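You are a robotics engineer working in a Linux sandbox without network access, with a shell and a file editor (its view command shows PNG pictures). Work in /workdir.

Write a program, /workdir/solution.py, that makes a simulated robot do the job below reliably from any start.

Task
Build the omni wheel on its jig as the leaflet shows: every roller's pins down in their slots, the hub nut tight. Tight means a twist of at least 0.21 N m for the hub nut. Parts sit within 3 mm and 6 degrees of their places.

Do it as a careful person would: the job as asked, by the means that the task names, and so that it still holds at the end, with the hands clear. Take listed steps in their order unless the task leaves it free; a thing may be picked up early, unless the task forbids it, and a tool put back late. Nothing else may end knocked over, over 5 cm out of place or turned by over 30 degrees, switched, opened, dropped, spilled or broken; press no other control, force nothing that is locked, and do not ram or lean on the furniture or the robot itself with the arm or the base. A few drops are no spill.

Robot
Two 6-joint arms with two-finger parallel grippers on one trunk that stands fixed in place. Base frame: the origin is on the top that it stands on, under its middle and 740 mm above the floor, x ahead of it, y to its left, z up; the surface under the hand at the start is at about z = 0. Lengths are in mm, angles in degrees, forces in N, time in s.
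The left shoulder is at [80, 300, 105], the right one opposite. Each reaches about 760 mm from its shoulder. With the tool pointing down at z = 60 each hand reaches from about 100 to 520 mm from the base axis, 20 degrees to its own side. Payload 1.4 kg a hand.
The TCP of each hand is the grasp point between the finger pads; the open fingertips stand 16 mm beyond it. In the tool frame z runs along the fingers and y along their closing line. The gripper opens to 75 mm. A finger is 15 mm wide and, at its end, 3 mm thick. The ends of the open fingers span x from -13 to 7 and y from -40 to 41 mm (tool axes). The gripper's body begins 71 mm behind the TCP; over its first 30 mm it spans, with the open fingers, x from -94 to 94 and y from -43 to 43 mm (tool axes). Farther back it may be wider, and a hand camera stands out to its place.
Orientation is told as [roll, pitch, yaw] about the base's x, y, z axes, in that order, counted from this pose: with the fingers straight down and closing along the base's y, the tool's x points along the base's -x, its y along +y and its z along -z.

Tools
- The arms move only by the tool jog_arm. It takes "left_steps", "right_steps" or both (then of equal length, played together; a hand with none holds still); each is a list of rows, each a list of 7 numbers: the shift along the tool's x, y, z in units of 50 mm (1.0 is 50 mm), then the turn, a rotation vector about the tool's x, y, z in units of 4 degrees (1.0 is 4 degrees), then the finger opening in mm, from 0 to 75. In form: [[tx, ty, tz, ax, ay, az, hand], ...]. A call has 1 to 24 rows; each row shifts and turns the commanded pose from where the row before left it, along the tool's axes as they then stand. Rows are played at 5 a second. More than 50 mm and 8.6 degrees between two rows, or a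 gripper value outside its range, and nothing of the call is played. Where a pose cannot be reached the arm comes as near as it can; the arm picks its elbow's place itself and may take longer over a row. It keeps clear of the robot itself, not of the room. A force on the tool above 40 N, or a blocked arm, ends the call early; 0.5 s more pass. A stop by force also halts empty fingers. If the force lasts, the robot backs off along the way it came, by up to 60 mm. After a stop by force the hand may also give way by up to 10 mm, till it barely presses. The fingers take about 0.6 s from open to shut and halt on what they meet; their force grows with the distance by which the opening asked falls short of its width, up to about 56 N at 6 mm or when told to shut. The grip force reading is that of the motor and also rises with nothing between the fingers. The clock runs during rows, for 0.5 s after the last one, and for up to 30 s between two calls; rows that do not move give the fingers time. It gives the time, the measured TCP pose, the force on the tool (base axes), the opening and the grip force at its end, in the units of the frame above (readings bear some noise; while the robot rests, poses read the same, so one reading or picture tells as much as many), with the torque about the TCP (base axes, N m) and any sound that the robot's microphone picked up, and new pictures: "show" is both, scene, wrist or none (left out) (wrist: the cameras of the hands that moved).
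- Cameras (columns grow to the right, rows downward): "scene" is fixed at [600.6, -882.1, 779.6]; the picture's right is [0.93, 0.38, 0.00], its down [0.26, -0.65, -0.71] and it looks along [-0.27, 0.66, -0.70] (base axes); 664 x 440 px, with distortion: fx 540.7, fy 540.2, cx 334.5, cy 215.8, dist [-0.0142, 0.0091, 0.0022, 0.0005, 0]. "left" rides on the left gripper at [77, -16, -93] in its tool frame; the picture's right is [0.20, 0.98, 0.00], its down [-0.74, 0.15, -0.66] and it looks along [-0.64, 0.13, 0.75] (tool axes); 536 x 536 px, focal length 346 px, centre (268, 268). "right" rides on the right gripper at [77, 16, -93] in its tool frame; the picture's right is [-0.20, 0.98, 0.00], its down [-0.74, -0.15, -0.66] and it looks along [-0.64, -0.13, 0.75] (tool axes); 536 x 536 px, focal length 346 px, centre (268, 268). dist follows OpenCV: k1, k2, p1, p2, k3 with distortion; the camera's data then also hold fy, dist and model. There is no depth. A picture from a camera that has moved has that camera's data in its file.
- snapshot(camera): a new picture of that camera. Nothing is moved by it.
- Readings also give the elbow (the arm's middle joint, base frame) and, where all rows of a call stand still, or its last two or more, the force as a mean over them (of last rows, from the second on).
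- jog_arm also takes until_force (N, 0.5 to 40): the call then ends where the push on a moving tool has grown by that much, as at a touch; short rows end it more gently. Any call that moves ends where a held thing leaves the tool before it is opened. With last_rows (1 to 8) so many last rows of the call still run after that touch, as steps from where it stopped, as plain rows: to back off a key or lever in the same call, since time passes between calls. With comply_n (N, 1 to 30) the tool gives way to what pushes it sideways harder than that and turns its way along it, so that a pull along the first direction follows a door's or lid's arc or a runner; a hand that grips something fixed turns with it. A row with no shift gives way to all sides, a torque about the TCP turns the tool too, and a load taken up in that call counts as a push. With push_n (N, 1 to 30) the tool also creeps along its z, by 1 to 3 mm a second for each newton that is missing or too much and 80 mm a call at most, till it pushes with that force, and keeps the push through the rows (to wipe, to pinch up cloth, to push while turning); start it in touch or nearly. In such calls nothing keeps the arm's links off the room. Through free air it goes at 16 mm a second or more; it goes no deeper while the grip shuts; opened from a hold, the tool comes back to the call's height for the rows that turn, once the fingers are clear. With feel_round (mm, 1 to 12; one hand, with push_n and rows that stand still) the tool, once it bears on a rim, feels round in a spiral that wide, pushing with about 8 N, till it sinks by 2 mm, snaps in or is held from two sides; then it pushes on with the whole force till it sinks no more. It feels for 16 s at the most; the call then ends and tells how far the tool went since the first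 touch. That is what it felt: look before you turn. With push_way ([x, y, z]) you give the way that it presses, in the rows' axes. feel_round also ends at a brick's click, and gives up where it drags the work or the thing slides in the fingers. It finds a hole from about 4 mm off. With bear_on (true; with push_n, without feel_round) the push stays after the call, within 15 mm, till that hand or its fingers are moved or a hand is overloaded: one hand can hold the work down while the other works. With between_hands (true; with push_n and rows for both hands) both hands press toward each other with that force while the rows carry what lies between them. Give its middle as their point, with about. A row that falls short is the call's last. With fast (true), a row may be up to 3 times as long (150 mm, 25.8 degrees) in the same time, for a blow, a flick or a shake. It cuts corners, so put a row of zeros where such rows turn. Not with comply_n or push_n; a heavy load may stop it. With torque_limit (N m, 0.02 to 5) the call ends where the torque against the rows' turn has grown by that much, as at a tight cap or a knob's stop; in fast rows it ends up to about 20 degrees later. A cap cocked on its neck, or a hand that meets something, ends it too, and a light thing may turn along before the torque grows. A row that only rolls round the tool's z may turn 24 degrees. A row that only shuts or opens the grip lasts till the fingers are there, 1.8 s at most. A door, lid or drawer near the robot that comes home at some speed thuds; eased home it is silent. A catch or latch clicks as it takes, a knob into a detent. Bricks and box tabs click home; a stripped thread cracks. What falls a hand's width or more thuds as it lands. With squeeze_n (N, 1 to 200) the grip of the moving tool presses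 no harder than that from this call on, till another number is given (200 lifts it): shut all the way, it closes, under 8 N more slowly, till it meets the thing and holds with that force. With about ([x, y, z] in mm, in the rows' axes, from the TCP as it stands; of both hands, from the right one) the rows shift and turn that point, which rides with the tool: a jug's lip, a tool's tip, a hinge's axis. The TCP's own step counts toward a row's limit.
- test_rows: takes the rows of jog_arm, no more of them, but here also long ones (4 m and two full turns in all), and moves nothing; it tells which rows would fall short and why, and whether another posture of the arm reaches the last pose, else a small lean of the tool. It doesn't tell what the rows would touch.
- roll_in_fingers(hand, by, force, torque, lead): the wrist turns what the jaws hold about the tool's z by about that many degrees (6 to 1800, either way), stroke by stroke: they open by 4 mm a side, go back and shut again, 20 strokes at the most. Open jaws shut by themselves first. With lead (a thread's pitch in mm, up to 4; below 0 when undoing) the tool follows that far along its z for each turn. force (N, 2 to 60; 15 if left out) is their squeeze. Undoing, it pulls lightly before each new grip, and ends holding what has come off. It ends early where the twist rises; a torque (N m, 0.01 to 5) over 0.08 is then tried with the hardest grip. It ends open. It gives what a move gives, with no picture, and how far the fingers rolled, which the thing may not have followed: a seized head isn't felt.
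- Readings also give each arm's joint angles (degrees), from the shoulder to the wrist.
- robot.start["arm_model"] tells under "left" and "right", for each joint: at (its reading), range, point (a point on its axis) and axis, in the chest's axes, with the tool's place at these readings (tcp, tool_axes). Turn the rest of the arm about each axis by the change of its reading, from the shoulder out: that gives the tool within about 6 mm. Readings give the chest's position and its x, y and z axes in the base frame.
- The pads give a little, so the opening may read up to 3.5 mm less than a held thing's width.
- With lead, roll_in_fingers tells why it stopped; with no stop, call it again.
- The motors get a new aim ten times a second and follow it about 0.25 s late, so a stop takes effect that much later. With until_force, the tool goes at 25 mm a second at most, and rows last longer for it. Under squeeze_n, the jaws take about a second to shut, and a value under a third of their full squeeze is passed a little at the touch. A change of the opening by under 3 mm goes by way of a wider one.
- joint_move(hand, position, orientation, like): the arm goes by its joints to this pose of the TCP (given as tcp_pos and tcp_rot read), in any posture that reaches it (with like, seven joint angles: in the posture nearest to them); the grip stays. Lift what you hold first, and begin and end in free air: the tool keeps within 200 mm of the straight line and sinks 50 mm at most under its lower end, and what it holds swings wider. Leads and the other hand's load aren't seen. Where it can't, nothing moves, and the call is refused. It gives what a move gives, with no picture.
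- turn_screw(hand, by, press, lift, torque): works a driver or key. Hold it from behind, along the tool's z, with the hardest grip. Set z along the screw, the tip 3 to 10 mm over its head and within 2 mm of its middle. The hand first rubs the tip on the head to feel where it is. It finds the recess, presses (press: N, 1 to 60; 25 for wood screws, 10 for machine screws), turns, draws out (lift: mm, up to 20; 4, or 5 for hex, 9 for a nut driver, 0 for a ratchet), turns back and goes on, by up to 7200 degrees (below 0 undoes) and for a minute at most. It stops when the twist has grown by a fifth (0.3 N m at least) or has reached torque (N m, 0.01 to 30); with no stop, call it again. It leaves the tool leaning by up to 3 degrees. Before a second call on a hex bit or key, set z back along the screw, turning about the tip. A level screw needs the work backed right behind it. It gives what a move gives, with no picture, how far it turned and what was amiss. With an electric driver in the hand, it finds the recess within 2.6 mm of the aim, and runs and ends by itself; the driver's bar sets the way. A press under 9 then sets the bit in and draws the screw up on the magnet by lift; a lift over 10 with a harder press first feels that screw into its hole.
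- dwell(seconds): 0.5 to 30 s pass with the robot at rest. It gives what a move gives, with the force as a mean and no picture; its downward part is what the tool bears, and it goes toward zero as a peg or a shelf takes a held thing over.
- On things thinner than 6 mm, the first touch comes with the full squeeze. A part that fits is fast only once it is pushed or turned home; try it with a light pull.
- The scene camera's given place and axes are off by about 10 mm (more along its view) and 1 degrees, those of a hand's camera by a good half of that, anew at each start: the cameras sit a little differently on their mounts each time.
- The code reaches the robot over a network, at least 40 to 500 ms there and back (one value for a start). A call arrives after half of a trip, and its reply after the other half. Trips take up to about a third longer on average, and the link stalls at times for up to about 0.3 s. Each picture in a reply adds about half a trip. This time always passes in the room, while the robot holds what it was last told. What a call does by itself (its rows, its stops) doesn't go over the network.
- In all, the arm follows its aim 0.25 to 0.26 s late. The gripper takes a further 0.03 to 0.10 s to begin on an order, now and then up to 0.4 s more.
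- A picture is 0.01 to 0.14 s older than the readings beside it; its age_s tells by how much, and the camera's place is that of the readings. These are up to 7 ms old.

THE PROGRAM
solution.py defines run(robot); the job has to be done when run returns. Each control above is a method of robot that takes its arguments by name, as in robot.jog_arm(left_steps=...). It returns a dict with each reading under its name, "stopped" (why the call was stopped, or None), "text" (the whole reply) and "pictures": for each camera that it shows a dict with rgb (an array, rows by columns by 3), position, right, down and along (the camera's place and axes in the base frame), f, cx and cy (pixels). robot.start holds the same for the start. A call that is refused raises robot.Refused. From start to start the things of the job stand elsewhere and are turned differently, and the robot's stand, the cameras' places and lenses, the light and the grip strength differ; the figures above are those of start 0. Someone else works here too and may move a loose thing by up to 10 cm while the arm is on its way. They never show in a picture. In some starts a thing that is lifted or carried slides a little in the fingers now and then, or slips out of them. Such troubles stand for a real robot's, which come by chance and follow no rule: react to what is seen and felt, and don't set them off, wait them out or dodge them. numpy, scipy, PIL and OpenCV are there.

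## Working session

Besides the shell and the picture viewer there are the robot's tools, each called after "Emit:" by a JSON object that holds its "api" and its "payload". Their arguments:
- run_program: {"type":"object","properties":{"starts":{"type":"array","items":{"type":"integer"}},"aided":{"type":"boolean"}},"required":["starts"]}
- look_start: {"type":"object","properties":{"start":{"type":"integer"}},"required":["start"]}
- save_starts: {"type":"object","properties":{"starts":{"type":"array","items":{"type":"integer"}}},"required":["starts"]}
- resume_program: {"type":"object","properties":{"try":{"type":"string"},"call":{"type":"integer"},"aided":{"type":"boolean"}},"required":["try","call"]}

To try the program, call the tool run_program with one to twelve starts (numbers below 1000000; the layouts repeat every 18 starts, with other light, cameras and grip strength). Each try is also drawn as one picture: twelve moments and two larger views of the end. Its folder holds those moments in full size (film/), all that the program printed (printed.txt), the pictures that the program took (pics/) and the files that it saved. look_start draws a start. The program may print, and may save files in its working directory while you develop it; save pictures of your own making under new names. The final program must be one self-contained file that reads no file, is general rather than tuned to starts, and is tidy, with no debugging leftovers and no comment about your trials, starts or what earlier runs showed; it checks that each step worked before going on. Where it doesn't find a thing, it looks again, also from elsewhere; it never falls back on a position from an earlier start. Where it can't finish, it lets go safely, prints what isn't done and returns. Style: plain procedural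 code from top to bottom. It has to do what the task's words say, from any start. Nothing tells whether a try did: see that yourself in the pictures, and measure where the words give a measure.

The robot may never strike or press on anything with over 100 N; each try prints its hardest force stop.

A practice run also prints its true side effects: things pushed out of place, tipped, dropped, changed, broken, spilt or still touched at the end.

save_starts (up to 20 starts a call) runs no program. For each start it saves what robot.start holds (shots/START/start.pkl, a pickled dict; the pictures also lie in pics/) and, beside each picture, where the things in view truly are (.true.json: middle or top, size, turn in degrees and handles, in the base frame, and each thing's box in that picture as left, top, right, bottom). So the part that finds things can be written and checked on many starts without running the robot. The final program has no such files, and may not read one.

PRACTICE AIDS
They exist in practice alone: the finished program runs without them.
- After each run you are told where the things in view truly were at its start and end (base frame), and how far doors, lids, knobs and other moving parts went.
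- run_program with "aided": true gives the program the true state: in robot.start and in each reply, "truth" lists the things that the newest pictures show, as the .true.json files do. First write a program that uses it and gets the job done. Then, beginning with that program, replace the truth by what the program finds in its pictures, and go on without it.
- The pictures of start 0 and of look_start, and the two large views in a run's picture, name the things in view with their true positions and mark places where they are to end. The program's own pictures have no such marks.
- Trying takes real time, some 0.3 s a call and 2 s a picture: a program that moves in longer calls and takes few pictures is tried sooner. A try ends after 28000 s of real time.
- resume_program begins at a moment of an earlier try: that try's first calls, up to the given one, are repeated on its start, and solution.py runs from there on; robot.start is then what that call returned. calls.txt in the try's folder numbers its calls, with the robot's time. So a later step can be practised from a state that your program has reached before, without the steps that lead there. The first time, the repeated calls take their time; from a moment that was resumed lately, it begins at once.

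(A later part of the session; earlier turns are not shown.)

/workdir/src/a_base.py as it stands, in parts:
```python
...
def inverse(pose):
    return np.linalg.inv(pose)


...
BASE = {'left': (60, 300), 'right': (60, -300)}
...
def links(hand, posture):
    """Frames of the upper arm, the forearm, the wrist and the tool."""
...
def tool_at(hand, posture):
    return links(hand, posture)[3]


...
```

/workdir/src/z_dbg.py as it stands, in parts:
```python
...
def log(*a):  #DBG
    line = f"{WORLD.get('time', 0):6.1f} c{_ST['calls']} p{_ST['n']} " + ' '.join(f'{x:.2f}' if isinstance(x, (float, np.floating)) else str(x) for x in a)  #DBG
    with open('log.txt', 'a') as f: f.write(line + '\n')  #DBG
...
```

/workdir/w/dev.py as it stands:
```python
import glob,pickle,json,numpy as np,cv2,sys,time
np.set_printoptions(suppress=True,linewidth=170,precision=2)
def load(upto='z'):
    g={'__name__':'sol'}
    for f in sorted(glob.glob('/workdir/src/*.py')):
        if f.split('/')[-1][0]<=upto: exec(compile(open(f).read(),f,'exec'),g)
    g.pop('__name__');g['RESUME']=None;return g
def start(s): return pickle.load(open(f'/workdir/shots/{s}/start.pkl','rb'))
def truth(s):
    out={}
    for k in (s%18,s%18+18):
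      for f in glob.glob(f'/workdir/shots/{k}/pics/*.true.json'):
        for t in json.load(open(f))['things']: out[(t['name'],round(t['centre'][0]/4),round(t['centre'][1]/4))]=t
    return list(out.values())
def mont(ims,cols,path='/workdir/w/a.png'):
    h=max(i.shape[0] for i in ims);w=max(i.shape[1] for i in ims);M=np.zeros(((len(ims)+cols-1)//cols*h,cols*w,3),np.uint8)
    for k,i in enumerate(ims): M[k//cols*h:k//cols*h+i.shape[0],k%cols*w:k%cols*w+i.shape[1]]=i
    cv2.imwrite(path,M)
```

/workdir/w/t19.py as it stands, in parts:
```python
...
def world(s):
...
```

View /workdir/w/a.png

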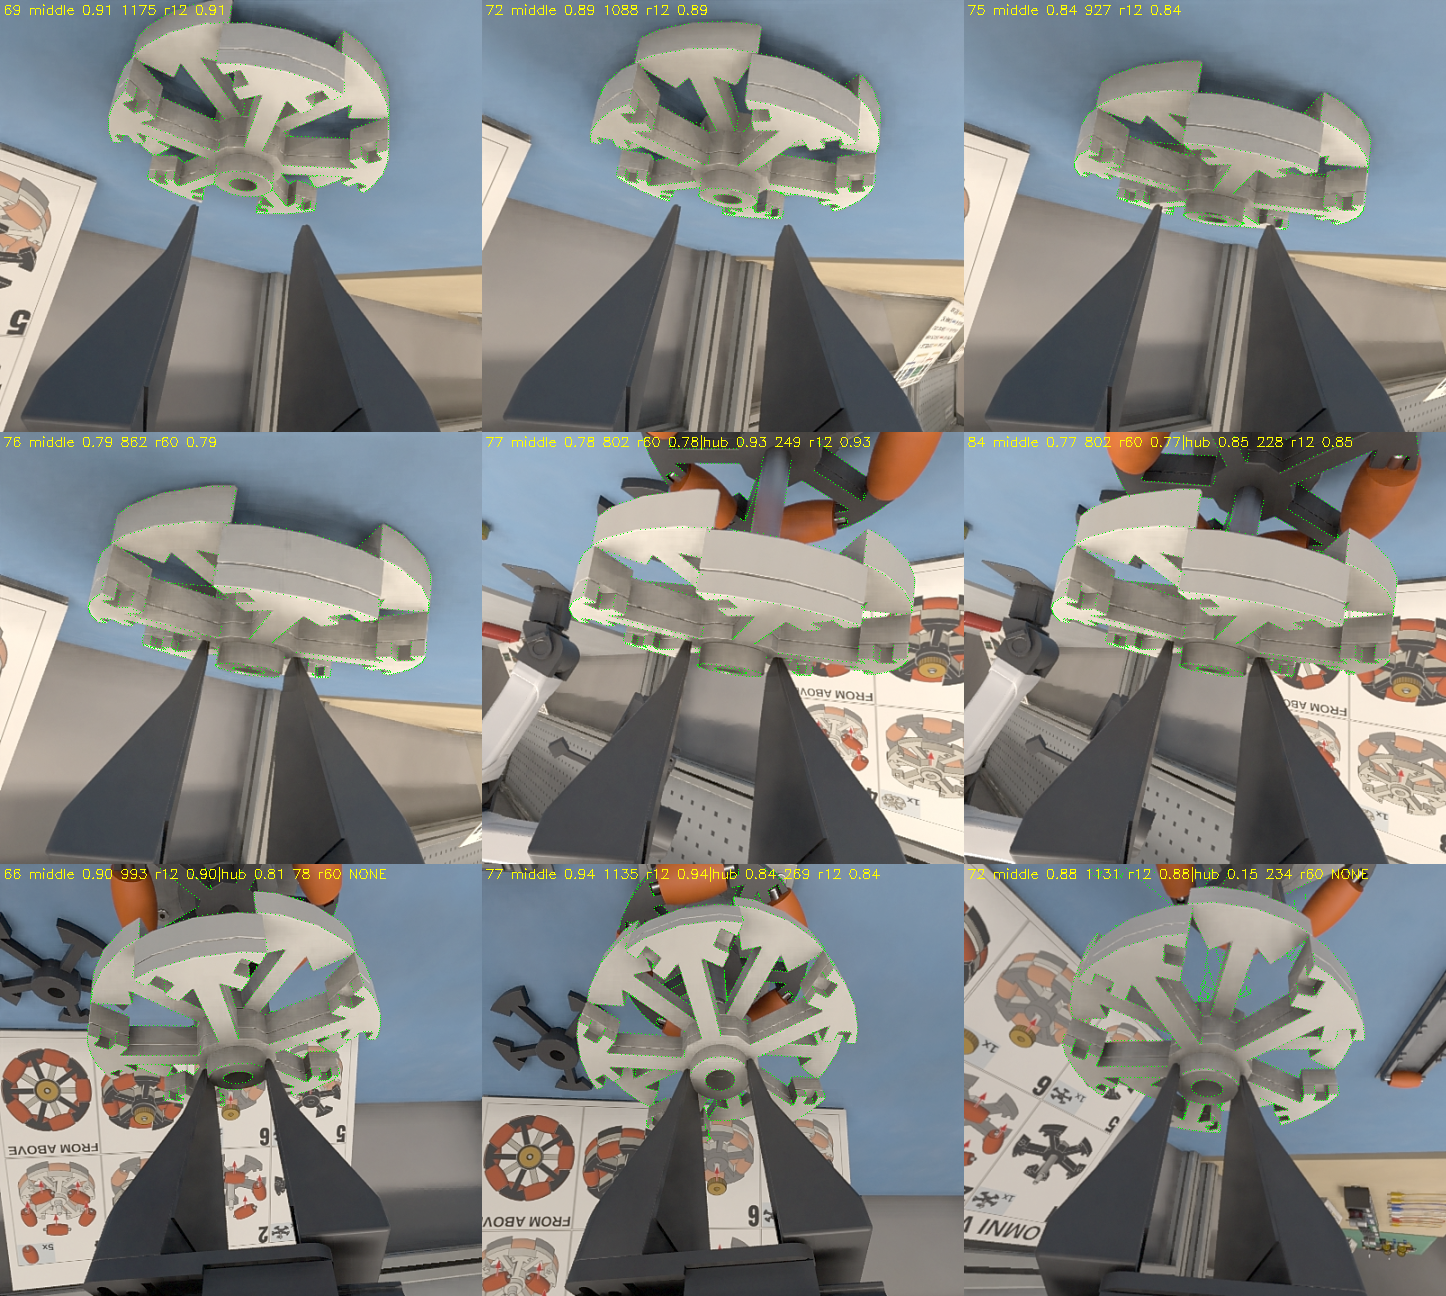

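```bash
cd /workdir/runs; for s in 9 12 16; do grep -B3 -A3 "out of reach" 015_start$s/log.txt | cut -c1-165 | sed 's/  */ /g' | head -14; echo; done; cd ../w; cat > t33.py <<'E'
from t19 import *
import pickle
world(0)
for s in (9,12,16):
    M,L,S=pickle.load(open(f'/workdir/runs/015_start{s}/dbg.pkl','rb'))
    for m in M:
        if np.abs(m[3]-m[4]).max()>2.5 and not m[6]: print(s,m[0],m[3].round(),m[4].round(),tool_at(m[0],m[3])[:3,3].round())
E
python3 t33.py
```

```text
 121.2 c66 p28 PLAN roller 0.00 [ 154.8 -171.2 16.0] 1
 121.2 c66 p28 travel right [ 54.0 -14.0 129.0 65.0 0.0 -1.0] 2
 128.1 c68 p29 take roller [ 0.0 0.4 -44.0 -0.1 -0.2 0.2] at [ 155.1 -171.3 16.9] [ 0.0 -0.0 1.0]
 130.0 c69 p29 STOP None ['right hand out of reach, approached as far as the arm can'] 29.60 [-0.3 0.1 0.5]
 130.0 c70 p30 take roller [ 0.1 0.4 -33.2 -0.1 0.3 0.1] at [ 155.2 -171.3 16.8] [ 0.0 -0.0 1.0]
 131.7 c71 p30 STOP None ['right hand out of reach, approached as far as the arm can'] 29.60 [ 0.0 -0.6 -0.4]
 132.9 c72 p30 STOP None ['right hand out of reach, approached as far as the arm can'] 29.60 [ 0.1 0.2 -0.6]
 136.7 c74 p30 take settled [ 0.7 -0.2 -1.3 -7.2 4.7 0.2] [ 54.0 -1.2 131.4 58.3 0.5 -0.7]
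 140.2 c77 p31 held 20.50 [-2.3 -0.1 1.8 -0.0 -8.7 -0.4]
 140.2 c77 p31 travel right [29.0 35.0 70.0 81.0 -7.0 20.0] 2
--
 174.9 c98 p41 PLAN roller 0.00 [ 193.1 -198.2 15.3] 0
 174.9 c98 p41 travel right [ 41.0 -13.0 128.0 64.0 0.0 -14.0] 2
 180.5 c100 p42 take roller [ -2.4 1.4 -43.9 -0.2 -0.3 -0.9] at [ 193.4 -200.8 16.4] [ 0.0 -0.0 1.0]

 184.9 c113 p49 PLAN roller 2.12 [ 213.4 -262.0 11.9] 0
 184.9 c113 p49 travel right [ 13.0 -14.0 131.0 64.0 -0.0 3.0] 2
 190.6 c115 p50 take roller [ -7.4 3.1 -38.4 0.4 10.2 -1.6] at [ 217.3 -264.0 17.1] [0.2 0.0 1.0]
 192.1 c116 p50 STOP None ['right hand out of reach, approached as far as the arm can'] 29.90 [-0.3 0.3 0.2]
 192.1 c117 p51 take roller [ -7.5 3.1 -32.7 0.2 9.5 -0.8] at [ 217.5 -264.2 16.9] [0.2 0.0 1.0]
 193.4 c118 p51 STOP None ['right hand out of reach, approached as far as the arm can'] 29.90 [0.5 0.6 0.3]
 195.3 c119 p51 take settled [-0.2 0.4 -1.2 -4.6 16.9 -0.1] [ 13.0 -5.6 134.2 55.7 1.0 4.1]
 198.8 c122 p52 held 21.00 [-0.4 -0.1 2.2 -0.0 -3.9 -1.2]
 198.8 c122 p52 travel right [ 29.0 38.0 64.0 74.0 4.0 -88.0] 2

 324.3 c197 p84 travel right [ 58.0 -14.0 129.0 65.0 0.0 -19.0] 2
 329.5 c199 p85 take roller [ -0.7 0.3 -46.4 0.1 -0.3 1.6] at [ 159.1 -168.9 17.0] [ 0.0 -0.0 1.0]
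 331.8 c201 p86 take roller [ 0.3 -0.7 -17.6 -0.0 0.3 -0.3] at [ 158.7 -168.9 17.9] [ 0.0 -0.0 1.0]
 333.3 c202 p86 STOP None ['right hand out of reach, approached as far as the arm can'] 30.00 [ 0.7 0.1 -0.2]
 336.6 c204 p86 take settled [-0.6 0.5 -1.2 -0.7 0.2 -0.2] [ 58.5 -9.8 136.6 53.9 0.2 -19.5]
 339.8 c207 p87 held 20.80 [-0.0 -0.2 1.4 0.0 -1.5 0.7]
 339.8 c207 p87 travel right [ 33.0 33.0 67.0 81.0 4.0 -10.0] 1

9 right [ 54.0 -13.0 135.0  61.0   0.0  -1.0] [ 54.0 -14.0 132.0  65.0   0.0  -1.0] [ 146.0 -186.0   47.0]
9 right [ 54.0 -12.0 138.0  56.0   0.0  -1.0] [ 54.0 -14.0 133.0  65.0   0.0  -1.0] [ 146.0 -186.0   27.0]
9 right [ 54.0  -3.0 133.0  61.0   0.0  -1.0] [ 54.0 -14.0 133.0  65.0   0.0  -1.0] [ 147.0 -184.0   29.0]
9 right [ 40.0 -10.0 138.0  56.0   0.0 -14.0] [ 41.0 -12.0 133.0  63.0   0.0 -14.0] [ 182.0 -213.0   27.0]
12 right [ 12.0 -26.0 143.0  57.0  -1.0   5.0] [ 13.0 -19.0 136.0  64.0  -1.0   5.0] [ 187.0 -267.0   41.0]
12 right [ 12.0 -27.0 148.0  50.0  -1.0   5.0] [ 13.0 -19.0 135.0  64.0  -1.0   5.0] [ 191.0 -266.0   21.0]
```

```bash
cd /workdir/runs; for s in 1 2 3 6 9 12 14 16; do echo "== $s $(grep strokes 015_start$s/log.txt | cut -c1-120)"; grep -E "IN PLACE nut" 015_start$s/log.txt | awk '{gsub(/[\[\]]/,"");printf "%s ",$9}'; echo; grep -E " turned | twist " 015_start$s/log.txt | awk '{ if($4=="turned") printf "%s/%s ",substr($5,1,1),$6; else printf "[%s %s %s] ",$5,$6,$7}'; echo; done
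```

```text
== 1  806.9 c400 p165 strokes right [   2.1    0.0   19.9   -0.0 -175.0   -0.0] 72.00 192
8.6 8.6 8.6 8.0 6.8 7.0 6.3 5.7 5.1 4.3 4.0 3.2 2.6 2.0 1.3 0.8 0.5 
F/0.04 F/0.03 F/0.02 F/0.04 F/-0.01 F/0.02 F/0.00 F/0.03 F/0.04 F/0.05 F/0.02 T/-0.03 [4 0.07 -2.70] [8 0.25 -6.12] [12 0.19 -9.98] [16 0.18 -13.87] [20 0.20 -17.97] [24 0.24 -21.56] [28 0.30 -25.13] [32 0.33 -28.72] [36 0.35 -32.59] 
== 2  679.0 c403 p170 strokes left [  1.0   0.0  19.5   0.0 180.0   0.0] 72.00 192
7.4 7.4 7.4 8.5 6.9 7.4 6.7 6.0 5.3 4.7 4.2 3.3 3.1 2.1 1.7 0.9 0.4 
F/0.02 F/0.02 F/0.03 F/0.01 F/0.04 F/0.05 F/0.01 F/0.02 F/0.03 F/0.04 F/-0.00 T/-0.05 [4 0.10 -2.89] [8 0.16 -6.42] [12 0.19 -10.22] [16 0.29 -13.92] [20 0.26 -17.52] [24 0.35 -21.02] 
== 3  669.3 c425 p177 strokes left [  1.0   0.0  19.5   0.0 180.0   0.0] 60.00 192
8.5 8.5 8.5 8.3 6.6 7.2 6.3 5.9 5.3 4.7 3.9 3.5 2.7 2.2 1.5 0.8 0.6 
F/0.01 F/0.03 F/0.03 F/0.02 F/0.01 F/0.03 F/0.02 F/0.05 F/0.01 F/0.02 F/0.05 T/-0.05 [4 0.17 -2.39] [8 0.13 -5.99] [12 0.27 -9.86] [16 0.31 -13.33] [20 0.31 -17.04] [24 0.33 -20.57] [28 0.48 -24.14] 
== 6  541.9 c361 p152 strokes right [   3.3    0.0   20.2   -0.0 -170.0   -0.0] 60.00 144.00
8.6 8.6 8.6 7.8 7.2 7.6 7.0 6.4 5.8 5.3 4.8 4.4 3.8 3.4 2.9 2.5 2.1 1.5 0.9 0.5 0.1 
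F/0.00 F/-0.01 F/0.08 F/0.06 F/0.05 F/0.04 F/0.01 F/-0.03 F/0.02 F/0.06 F/0.04 F/0.04 F/0.01 F/0.06 F/0.07 T/-0.04 [4 0.02 -3.34] [8 0.26 -5.74] [12 0.47 -8.81] 
== 9  675.1 c390 p170 strokes right [   2.1    0.0   19.9   -0.0 -175.0   -0.0] 96.00 192.00
8.3 8.3 8.3 8.0 7.1 7.1 6.3 5.7 5.2 4.5 4.0 3.3 2.7 1.7 1.2 0.5 0.3 
F/0.06 F/0.03 F/0.03 F/0.01 F/0.08 F/0.03 F/0.01 F/0.02 F/0.03 F/0.00 F/0.01 T/-0.01 [4 0.19 -3.25] [8 0.31 -5.55] [12 0.37 -9.11] 
== 12  620.4 c389 p169 strokes right [   5.7    0.0   20.2   -0.0 -160.0   -0.0] 60.00 132.00
8.4 8.4 8.4 7.5 7.3 7.1 6.7 6.2 5.9 5.3 4.9 4.4 3.9 3.5 3.0 2.6 2.0 1.6 1.3 0.8 0.5 0.2 
F/0.04 F/0.00 F/-0.01 F/0.08 F/0.04 F/0.06 F/0.04 F/-0.01 F/0.03 F/0.06 F/0.02 F/0.03 F/0.05 F/0.02 F/-0.01 F/0.01 T/-0.03 [4 0.27 -1.94] [8 0.35 -5.29] 
== 14  546.2 c352 p147 strokes right [  1.0   0.0  19.5   0.0 180.0   0.0] 84.00 192
8.3 8.3 8.3 8.8 7.2 7.4 6.4 5.9 5.3 5.0 4.2 3.4 2.6 1.8 1.0 0.7 -0.1 
F/0.03 F/0.04 F/0.00 F/-0.00 F/-0.01 F/0.07 F/0.06 F/0.03 F/0.01 F/0.07 F/0.07 T/-0.01 [4 0.10 -2.76] [8 0.19 -6.16] [12 0.23 -10.23] [16 0.24 -13.75] [20 0.36 -17.15] 
== 16  685.9 c421 p178 strokes right [   3.3    0.0   20.2   -0.0 -170.0   -0.0] 72.00 144.00
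7.5 7.5 7.5 8.9 7.4 7.6 7.2 6.6 6.1 5.8 5.3 5.2 4.9 4.2 4.3 3.7 3.2 2.7 2.1 1.8 1.3 0.8 
F/0.06 F/0.02 F/0.03 F/0.02 F/-0.02 T/-0.03 [4 0.00 -3.48] [8 0.03 -7.46] [12 0.03 -11.61] F/0.04 T/-0.05 [4 0.02 -3.31] [8 0.09 -7.09] [12 -0.01 -11.46] [16 0.08 -15.32] [20 0.03 -19.20] [24 0.04 -23.43] [28 0.04 -27.14] [32 0.01 -31.34] [36 0.04 -35.25] [40 0.00 -39.18] F/0.03 F/0.05 F/0.05 F/0.04 F/0.03 F/0.05 T/-0.06 [4 0.12 -2.97] [8 0.18 -6.66] [12 0.16 -10.61] [16 0.15 -14.38] [20 0.27 -17.97] [24 0.32 -21.67] [28 0.38 -25.29] 
```

```bash
cd /workdir/w; cat > st1.py <<'E'
import sys,re,glob,numpy as np
np.set_printoptions(suppress=True,precision=1,linewidth=200)
num=lambda s:np.array([float(x) for x in re.findall(r'-?\d+\.\d+|inf',s)])
for f in sorted(glob.glob(f'/workdir/runs/{sys.argv[1]}_start*/log.txt'),key=lambda f:int(re.findall(r'start(\d+)',f)[0])):
    o=[];plan=None;ev=[];n=0;kind=''
    for l in open(f):
        w=l.split()
        if len(w)<4 or not w[1].startswith('c'): continue
        if w[3]=='PLAN': plan=num(l[l.index('['):]);kind=w[4]
        if w[3]=='take' and ' at ' in l and plan is not None:
            d=np.linalg.norm(num(l.split(' at ')[1])[:2]-plan[:2]);plan=None
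            if d>8: ev.append(f'{w[2]}moved{d:.0f}')
        if w[3]=='held':
            h=num(l[l.index('['):]);last=None
            if abs(h[2])>3 or abs(h[0])>2.5 or abs(h[4])>6: ev.append(f'{w[2]}held{h[[0,2,4]]}')
            if n: o.append(n)
            n=0
        if w[3]=='miss':
            n+=1;h=num(l.split('held')[1])[:3]
            if last is not None and np.abs(h-last).max()>2: ev.append(f'{w[2]}slid{h-last}')
            last=h
        for k in ('PUT ASIDE','not held','not where','RELAY','no way','pulled','TROUBLE','blocked','force on','left the','out of reach','NOPLAN','crack'):
            if k in l: ev.append(f'{w[2]}:{k}')
        if 'STRAYS' in l and 'array' in l: ev.append(f'{w[2]}:STRAY')
    print(re.findall(r'start(\d+)',f)[0],'looks',o+[n],*ev)
E
python3 st1.py 015; cat > t33.py <<'E'
from t19 import *
world(0)
for q in ([54,-14,132.4,65,0,-1],[54,-14,133,65,0,-1],[41,-12,133,63,0,-14],[13,-19,136,64,-1,5],[13,-19,135,64,-1,5],[54,-1.2,131.4,58.3,.5,-.7],[13,-5.6,134.2,55.7,1,4],[58.5,-9.8,136.6,53.9,0,-19.5],[-84,-14,141,30,7,50],[-74,-20,137,33,-1,-2]):
    q=np.array(q,float);u=links('right',q)[0];c=(tool_at('right',q)@[82,16,-99,1]);print(q,'cam r',np.linalg.norm(c[:2]-BASE['right']).round(),'z',c[2].round(),'in upper',(inverse(u)@c)[:3])
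E
python3 t33.py
```

```text
1 looks [5, 5, 6, 6, 7, 1, 8, 6, 6, 5, 9, 6, 11, 4] p19:not where p62:not where p66:PUT ASIDE p160held[ 2.8 -0.3 -1.8]
2 looks [9, 11, 7, 5, 6, 1, 10, 6, 4, 5, 4, 6, 9, 8] p11held[ 1.1  2.8 11.3] p24held[-0.9  0.4 10.5] p50held[-0.3  2.3 11.7] p72:PUT ASIDE p96held[ 0.9  1.7 11.1] p131held[-0.4  0.3 11.4] p159moved16
3 looks [7, 6, 7, 10, 6, 14, 5, 5, 6, 12, 10, 8, 6] p69:not held p72:not held p76:blocked p120moved9 p153:not where p167:not where
5 looks [5, 5, 4, 7, 7] p0:force on p0:force on p0:force on p1:out of reach p1:out of reach p1:force on p1:force on p9moved11 p18moved10 p27moved13 p39:not where p62:STRAY p64:TROUBLE
6 looks [4, 5, 6, 4, 7, 7, 5, 5, 9, 7, 7, 10, 8] p59:not where
7 looks [9, 6, 7, 10, 5, 9, 5, 8, 9, 53, 7] p32:not where p118held[-1.4  3.4 12.7] p171:PUT ASIDE p186:RELAY p186:TROUBLE
9 looks [5, 7, 9, 8, 5, 9, 6, 6, 5, 18, 12, 7, 6] p29:out of reach p30:out of reach p30:out of reach p31held[-2.3  1.8 -8.7] p42:out of reach p43:out of reach
11 looks [13, 5, 6, 9, 6, 7, 5, 10, 11, 5] p71moved12 p129:RELAY p134:not where p135:RELAY p135:TROUBLE
12 looks [5, 5, 7, 7, 15, 13, 7, 5, 11, 7, 6, 8, 4] p50:out of reach p51:out of reach p71:not where
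14 looks [6, 5, 6, 5, 4, 8, 9, 9, 4, 6, 6, 7, 7] p49held[-0.9 -3.1 -0.9]
15 looks [7, 9, 7, 8] p10:not where p41held[ 1.4  3.4 12. ] p50moved9 p62:RELAY p62:TROUBLE
16 looks [11, 6, 6, 9, 9, 7, 10, 8, 4, 7, 9, 10, 9] p12held[ 0.1  0.3 10.7] p37held[0.8 1.1 8.3] p71:STRAY p74moved12 p86:out of reach p143:STRAY p148held[-0.4 -3.1  0.5] p164:pulled
[ 54.0 -14.0 132.4  65.0   0.0  -1.0] cam r 67.0 z 164.0 in upper [58.6 13.8 46.0]
[ 54.0 -14.0 133.0  65.0   0.0  -1.0] cam r 65.0 z 163.0 in upper [56.4 13.8 45.4]
[ 41.0 -12.0 133.0  63.0   0.0 -14.0] cam r 72.0 z 156.0 in upper [ 59.9 -15.0  39.7]
[ 13.0 -19.0 136.0  64.0  -1.0   5.0] cam r 60.0 z 158.0 in upper [48.5 28.1 39.6]
[ 13.0 -19.0 135.0  64.0  -1.0   5.0] cam r 63.0 z 160.0 in upper [52.5 28.1 40.4]
[ 54.0  -1.2 131.4  58.3   0.5  -0.7] cam r 96.0 z 135.0 in upper [75.2 13.9 28.8]
[ 13.0  -5.6 134.2  55.7   1.0   4.0] cam r 91.0 z 130.0 in upper [70.4 23.6 18.0]
[ 58.5  -9.8 136.6  53.9   0.0 -19.5] cam r 86.0 z 127.0 in upper [ 64.1 -27.0  10.9]
[-84.0 -14.0 141.0  30.0   7.0  50.0] cam r 209.0 z 93.0 in upper [157.0  97.8 -51.3]
[-74.0 -20.0 137.0  33.0  -1.0  -2.0] cam r 137.0 z 110.0 in upper [110.9  12.8 -35.2]
```

```bash
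cd /workdir/runs; grep "STRAYS.*array" 015_*/log.txt | cut -c1-250; f(){ awk -v a=$2 -v b=$3 '{p=substr($3,2)+0} p>=a&&p<=b' 015_start$1/log.txt | sed 's/  */ /g; s/wheel \[[^]]*\]//; s/^ [0-9.]* c[0-9]* //' | cut -c1-120; }; grep -n "CHECKPOINT" 015_start9/log.txt | cut -c1-50 | tr '\n' ';'; echo; grep -n "CHECKPOINT" 015_start12/log.txt | cut -c1-50 | tr '\n' ';'; echo; f 12 50 72
```

```text
015_start16/log.txt: 267.4 c166 p71 STRAYS roller [array([ 23.1, -42.7,  25.8,  -0.3,   4.0,  15.4])]
015_start16/log.txt: 539.8 c337 p143 STRAYS roller [array([-14.9, -46.7,  79.5,  -1.1,  -5.3, -20.4])]
015_start5/log.txt: 343.9 c164 p62 STRAYS roller [array([ 47.3, -11.5,  24.6,   1.3,  -0.9,  92.8])]
12:  31.7 c15 p6 CHECKPOINT roller00 cpu 6;31:  77.7 c41 p17 CHECKPOINT roller01 cpu 10;50: 121.2 c66 p28 CHECKPOINT roller02 cpu 14;74: 174.9 c98 p41 CHECKPOINT roller03 cpu 18;96: 225.5 c128 p53 CHECKPOINT roller04 cpu 21;120: 268.4 c152 p63 CHECKPOINT middle cpu 24;148: 326.1 c184 p78 CHECKPOINT roller10 cpu 28;167: 371.0 c210 p88 CHECKPOINT roller11 cpu 30;185: 411.0 c234 p98 CHECKPOINT roller12 cpu 33;203: 446.3 c255 p107 CHECKPOINT roller13 cpu 35;236: 520.2 c301 p129 CHECKPOINT roller14 cpu 39;270: 579.3 c337 p146 CHECKPOINT cover cpu 41;295: 629.1 c365 p159 CHECKPOINT nut cpu 45;317: 675.1 c390 p170 CHECKPOINT tighten cpu 47;379: 962.4 c497 p184 CHECKPOINT end cpu 50;
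12:  31.2 c15 p6 CHECKPOINT roller00 cpu 6;33:  75.3 c42 p18 CHECKPOINT roller01 cpu 11;50: 108.2 c63 p27 CHECKPOINT roller02 cpu 14;70: 146.4 c88 p38 CHECKPOINT roller03 cpu 18;89: 184.9 c113 p49 CHECKPOINT roller04 cpu 21;128: 248.0 c156 p69 CHECKPOINT middle cpu 24;135: 266.8 c162 p71 CHECKPOINT middle cpu 26;165: 324.0 c201 p88 CHECKPOINT roller10 cpu 29;185: 363.4 c226 p99 CHECKPOINT roller11 cpu 32;202: 398.1 c248 p108 CHECKPOINT roller12 cpu 34;228: 442.8 c280 p123 CHECKPOINT roller13 cpu 37;249: 483.0 c306 p134 CHECKPOINT roller14 cpu 39;274: 523.4 c331 p145 CHECKPOINT cover cpu 42;299: 570.4 c362 p158 CHECKPOINT nut cpu 45;321: 620.4 c389 p169 CHECKPOINT tighten cpu 48;402: 901.0 c494 p188 CHECKPOINT end cpu 52;
p50 take roller [ -7.4 3.1 -38.4 0.4 10.2 -1.6] at [ 217.3 -264.0 17.1] [0.2 0.0 1.0]
p50 STOP None ['right hand out of reach, approached as far as the arm can'] 29.90 [-0.3 0.3 0.2]
p51 take roller [ -7.5 3.1 -32.7 0.2 9.5 -0.8] at [ 217.5 -264.2 16.9] [0.2 0.0 1.0]
p51 STOP None ['right hand out of reach, approached as far as the arm can'] 29.90 [0.5 0.6 0.3]
p51 take settled [-0.2 0.4 -1.2 -4.6 16.9 -0.1] [ 13.0 -5.6 134.2 55.7 1.0 4.1]
p52 held 21.00 [-0.4 -0.1 2.2 -0.0 -3.9 -1.2]
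p52 travel right [ 29.0 38.0 64.0 74.0 4.0 -88.0] 2
p52 line up 15.50 [0.0 0.0 0.0 0.0 0.0 0.0]
p53 miss [ 1.0 2.9 24.5 0.0 0.3 -0.0] held [-0.5 -0.0 7.7]  [ 1.6 -0.6 -0.1] 21.00
p54 miss [-1.6 2.2 13.4 -0.0 0.0 0.0] held [-0.4 0.0 7.5]  [0.3 0.2 0.2] 21.00
p55 miss [-0.5 0.3 14.2 -0.0 -0.4 -0.1] held [-0.5 0.0 7.6]  [-0.5 -0.9 -0.4] 21.00
p56 miss [-0.5 -0.6 13.8 0.0 -0.4 0.0] held [-0.5 0.0 7.6]  [ 0.7 0.6 -0.1] 21.00
p57 miss [-0.2 -0.2 12.9 -0.0 -0.6 -0.2] held [-0.5 0.0 7.6]  [-0.9 0.8 0.0] 21.00
p58 miss [-0.5 -0.0 14.7 0.0 -0.4 0.1] held [-0.5 0.0 7.6]  [-0.2 -0.1 -0.6] 21.00
p59 miss [-0.1 0.2 13.2 -0.0 -0.8 -0.0] held [-0.5 0.0 7.6]  [0.7 0.3 0.2] 21.00
p59 sink 7 1
p60 miss [ 0.1 0.3 10.3 0.0 -0.6 0.6] held [-0.4 0.1 7.5]  [0.5 0.5 0.2] 21.00
p60 sink 7 1.50
p61 miss [ 0.2 -0.4 9.4 0.0 -0.5 0.7] held [-0.4 0.1 7.5]  [0.6 0.6 0.3] 21.00
p61 line up 15.50 [0.7 0.0 0.0 0.0 0.0 0.0]
p62 miss [-0.6 -0.4 9.5 0.0 -0.4 0.7] held [-0.4 0.1 7.4]  [0.6 0.6 0.3] 21.00
p63 miss [-1.4 1.0 13.5 0.0 -0.2 0.0] held [-0.5 0.0 7.6]  [ 0.3 -0.8 -0.2] 21.00
p64 miss [-0.2 0.2 12.7 0.0 -0.5 0.0] held [-0.5 0.0 7.6]  [ 0.7 0.1 -0.1] 21.00
p65 miss [-0.2 -0.1 14.8 -0.0 -0.6 -0.0] held [-0.5 0.0 7.6]  [ 0.1 -0.3 -0.5] 21.00
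p65 sink 7 1
p66 miss [-0.3 0.3 8.7 0.0 -0.6 0.2] held [-0.4 0.1 7.5]  [-0.5 0.6 -0.4] 21.00
p66 sink 0 1
p67 miss [ 0.7 -0.0 1.3 0.0 -1.0 0.2] held [-0.5 0.1 7.4]  [0.5 0.1 0.2] 21.00
p68 SEATED [ 0.6 0.1 -0.2 0.0 -1.7 0.5] 0.98
p68 travel right [ 30.0 17.0 78.0 77.0 1.0 -99.0] 2
p69 SEATED [ 0.4 -0.5 -0.6 0.0 -2.0 0.8] 1.00
p69 SEATED [-0.3 -1.2 -0.9 0.0 -0.2 -0.3] 0.90
p69 SEATED [-0.9 -1.1 -2.2 0.0 2.8 -0.3] 0.96
p69 SEATED [-0.5 0.1 -1.6 -0.0 2.0 -0.1] 0.89
p69 SEATED [-0.4 -0.4 1.6 -0.0 -0.9 0.0] 0.90
p69 STRAYS roller []
p69 CHECKPOINT middle cpu 24
p69 park right [-80.0 -18.0 110.0 78.0 0.0 -80.0] True
p69 travel left [ -38.0 10.0 93.0 69.0 1.0 -100.0] 1
p70 PLAN middle 4.51 [304.5 4.4 7.3] 0
p70 park left [ 20.0 -18.0 110.0 78.0 0.0 -80.0] True
p70 travel right [ 51.0 20.0 90.0 56.0 -6.0 -21.0] 1
p71 take: not where it was
p71 CHECKPOINT middle cpu 26
p71 PLAN middle 3.53 [322.7 21.4 3.4] 0
p71 travel right [ 50.0 26.0 82.0 59.0 -6.0 -22.0] 1
p72 take middle [ 0.7 0.5 -41.3 0.1 -0.2 -0.1] at [322.5 20.9 3.0] [0.0 0.0 1.0]
```

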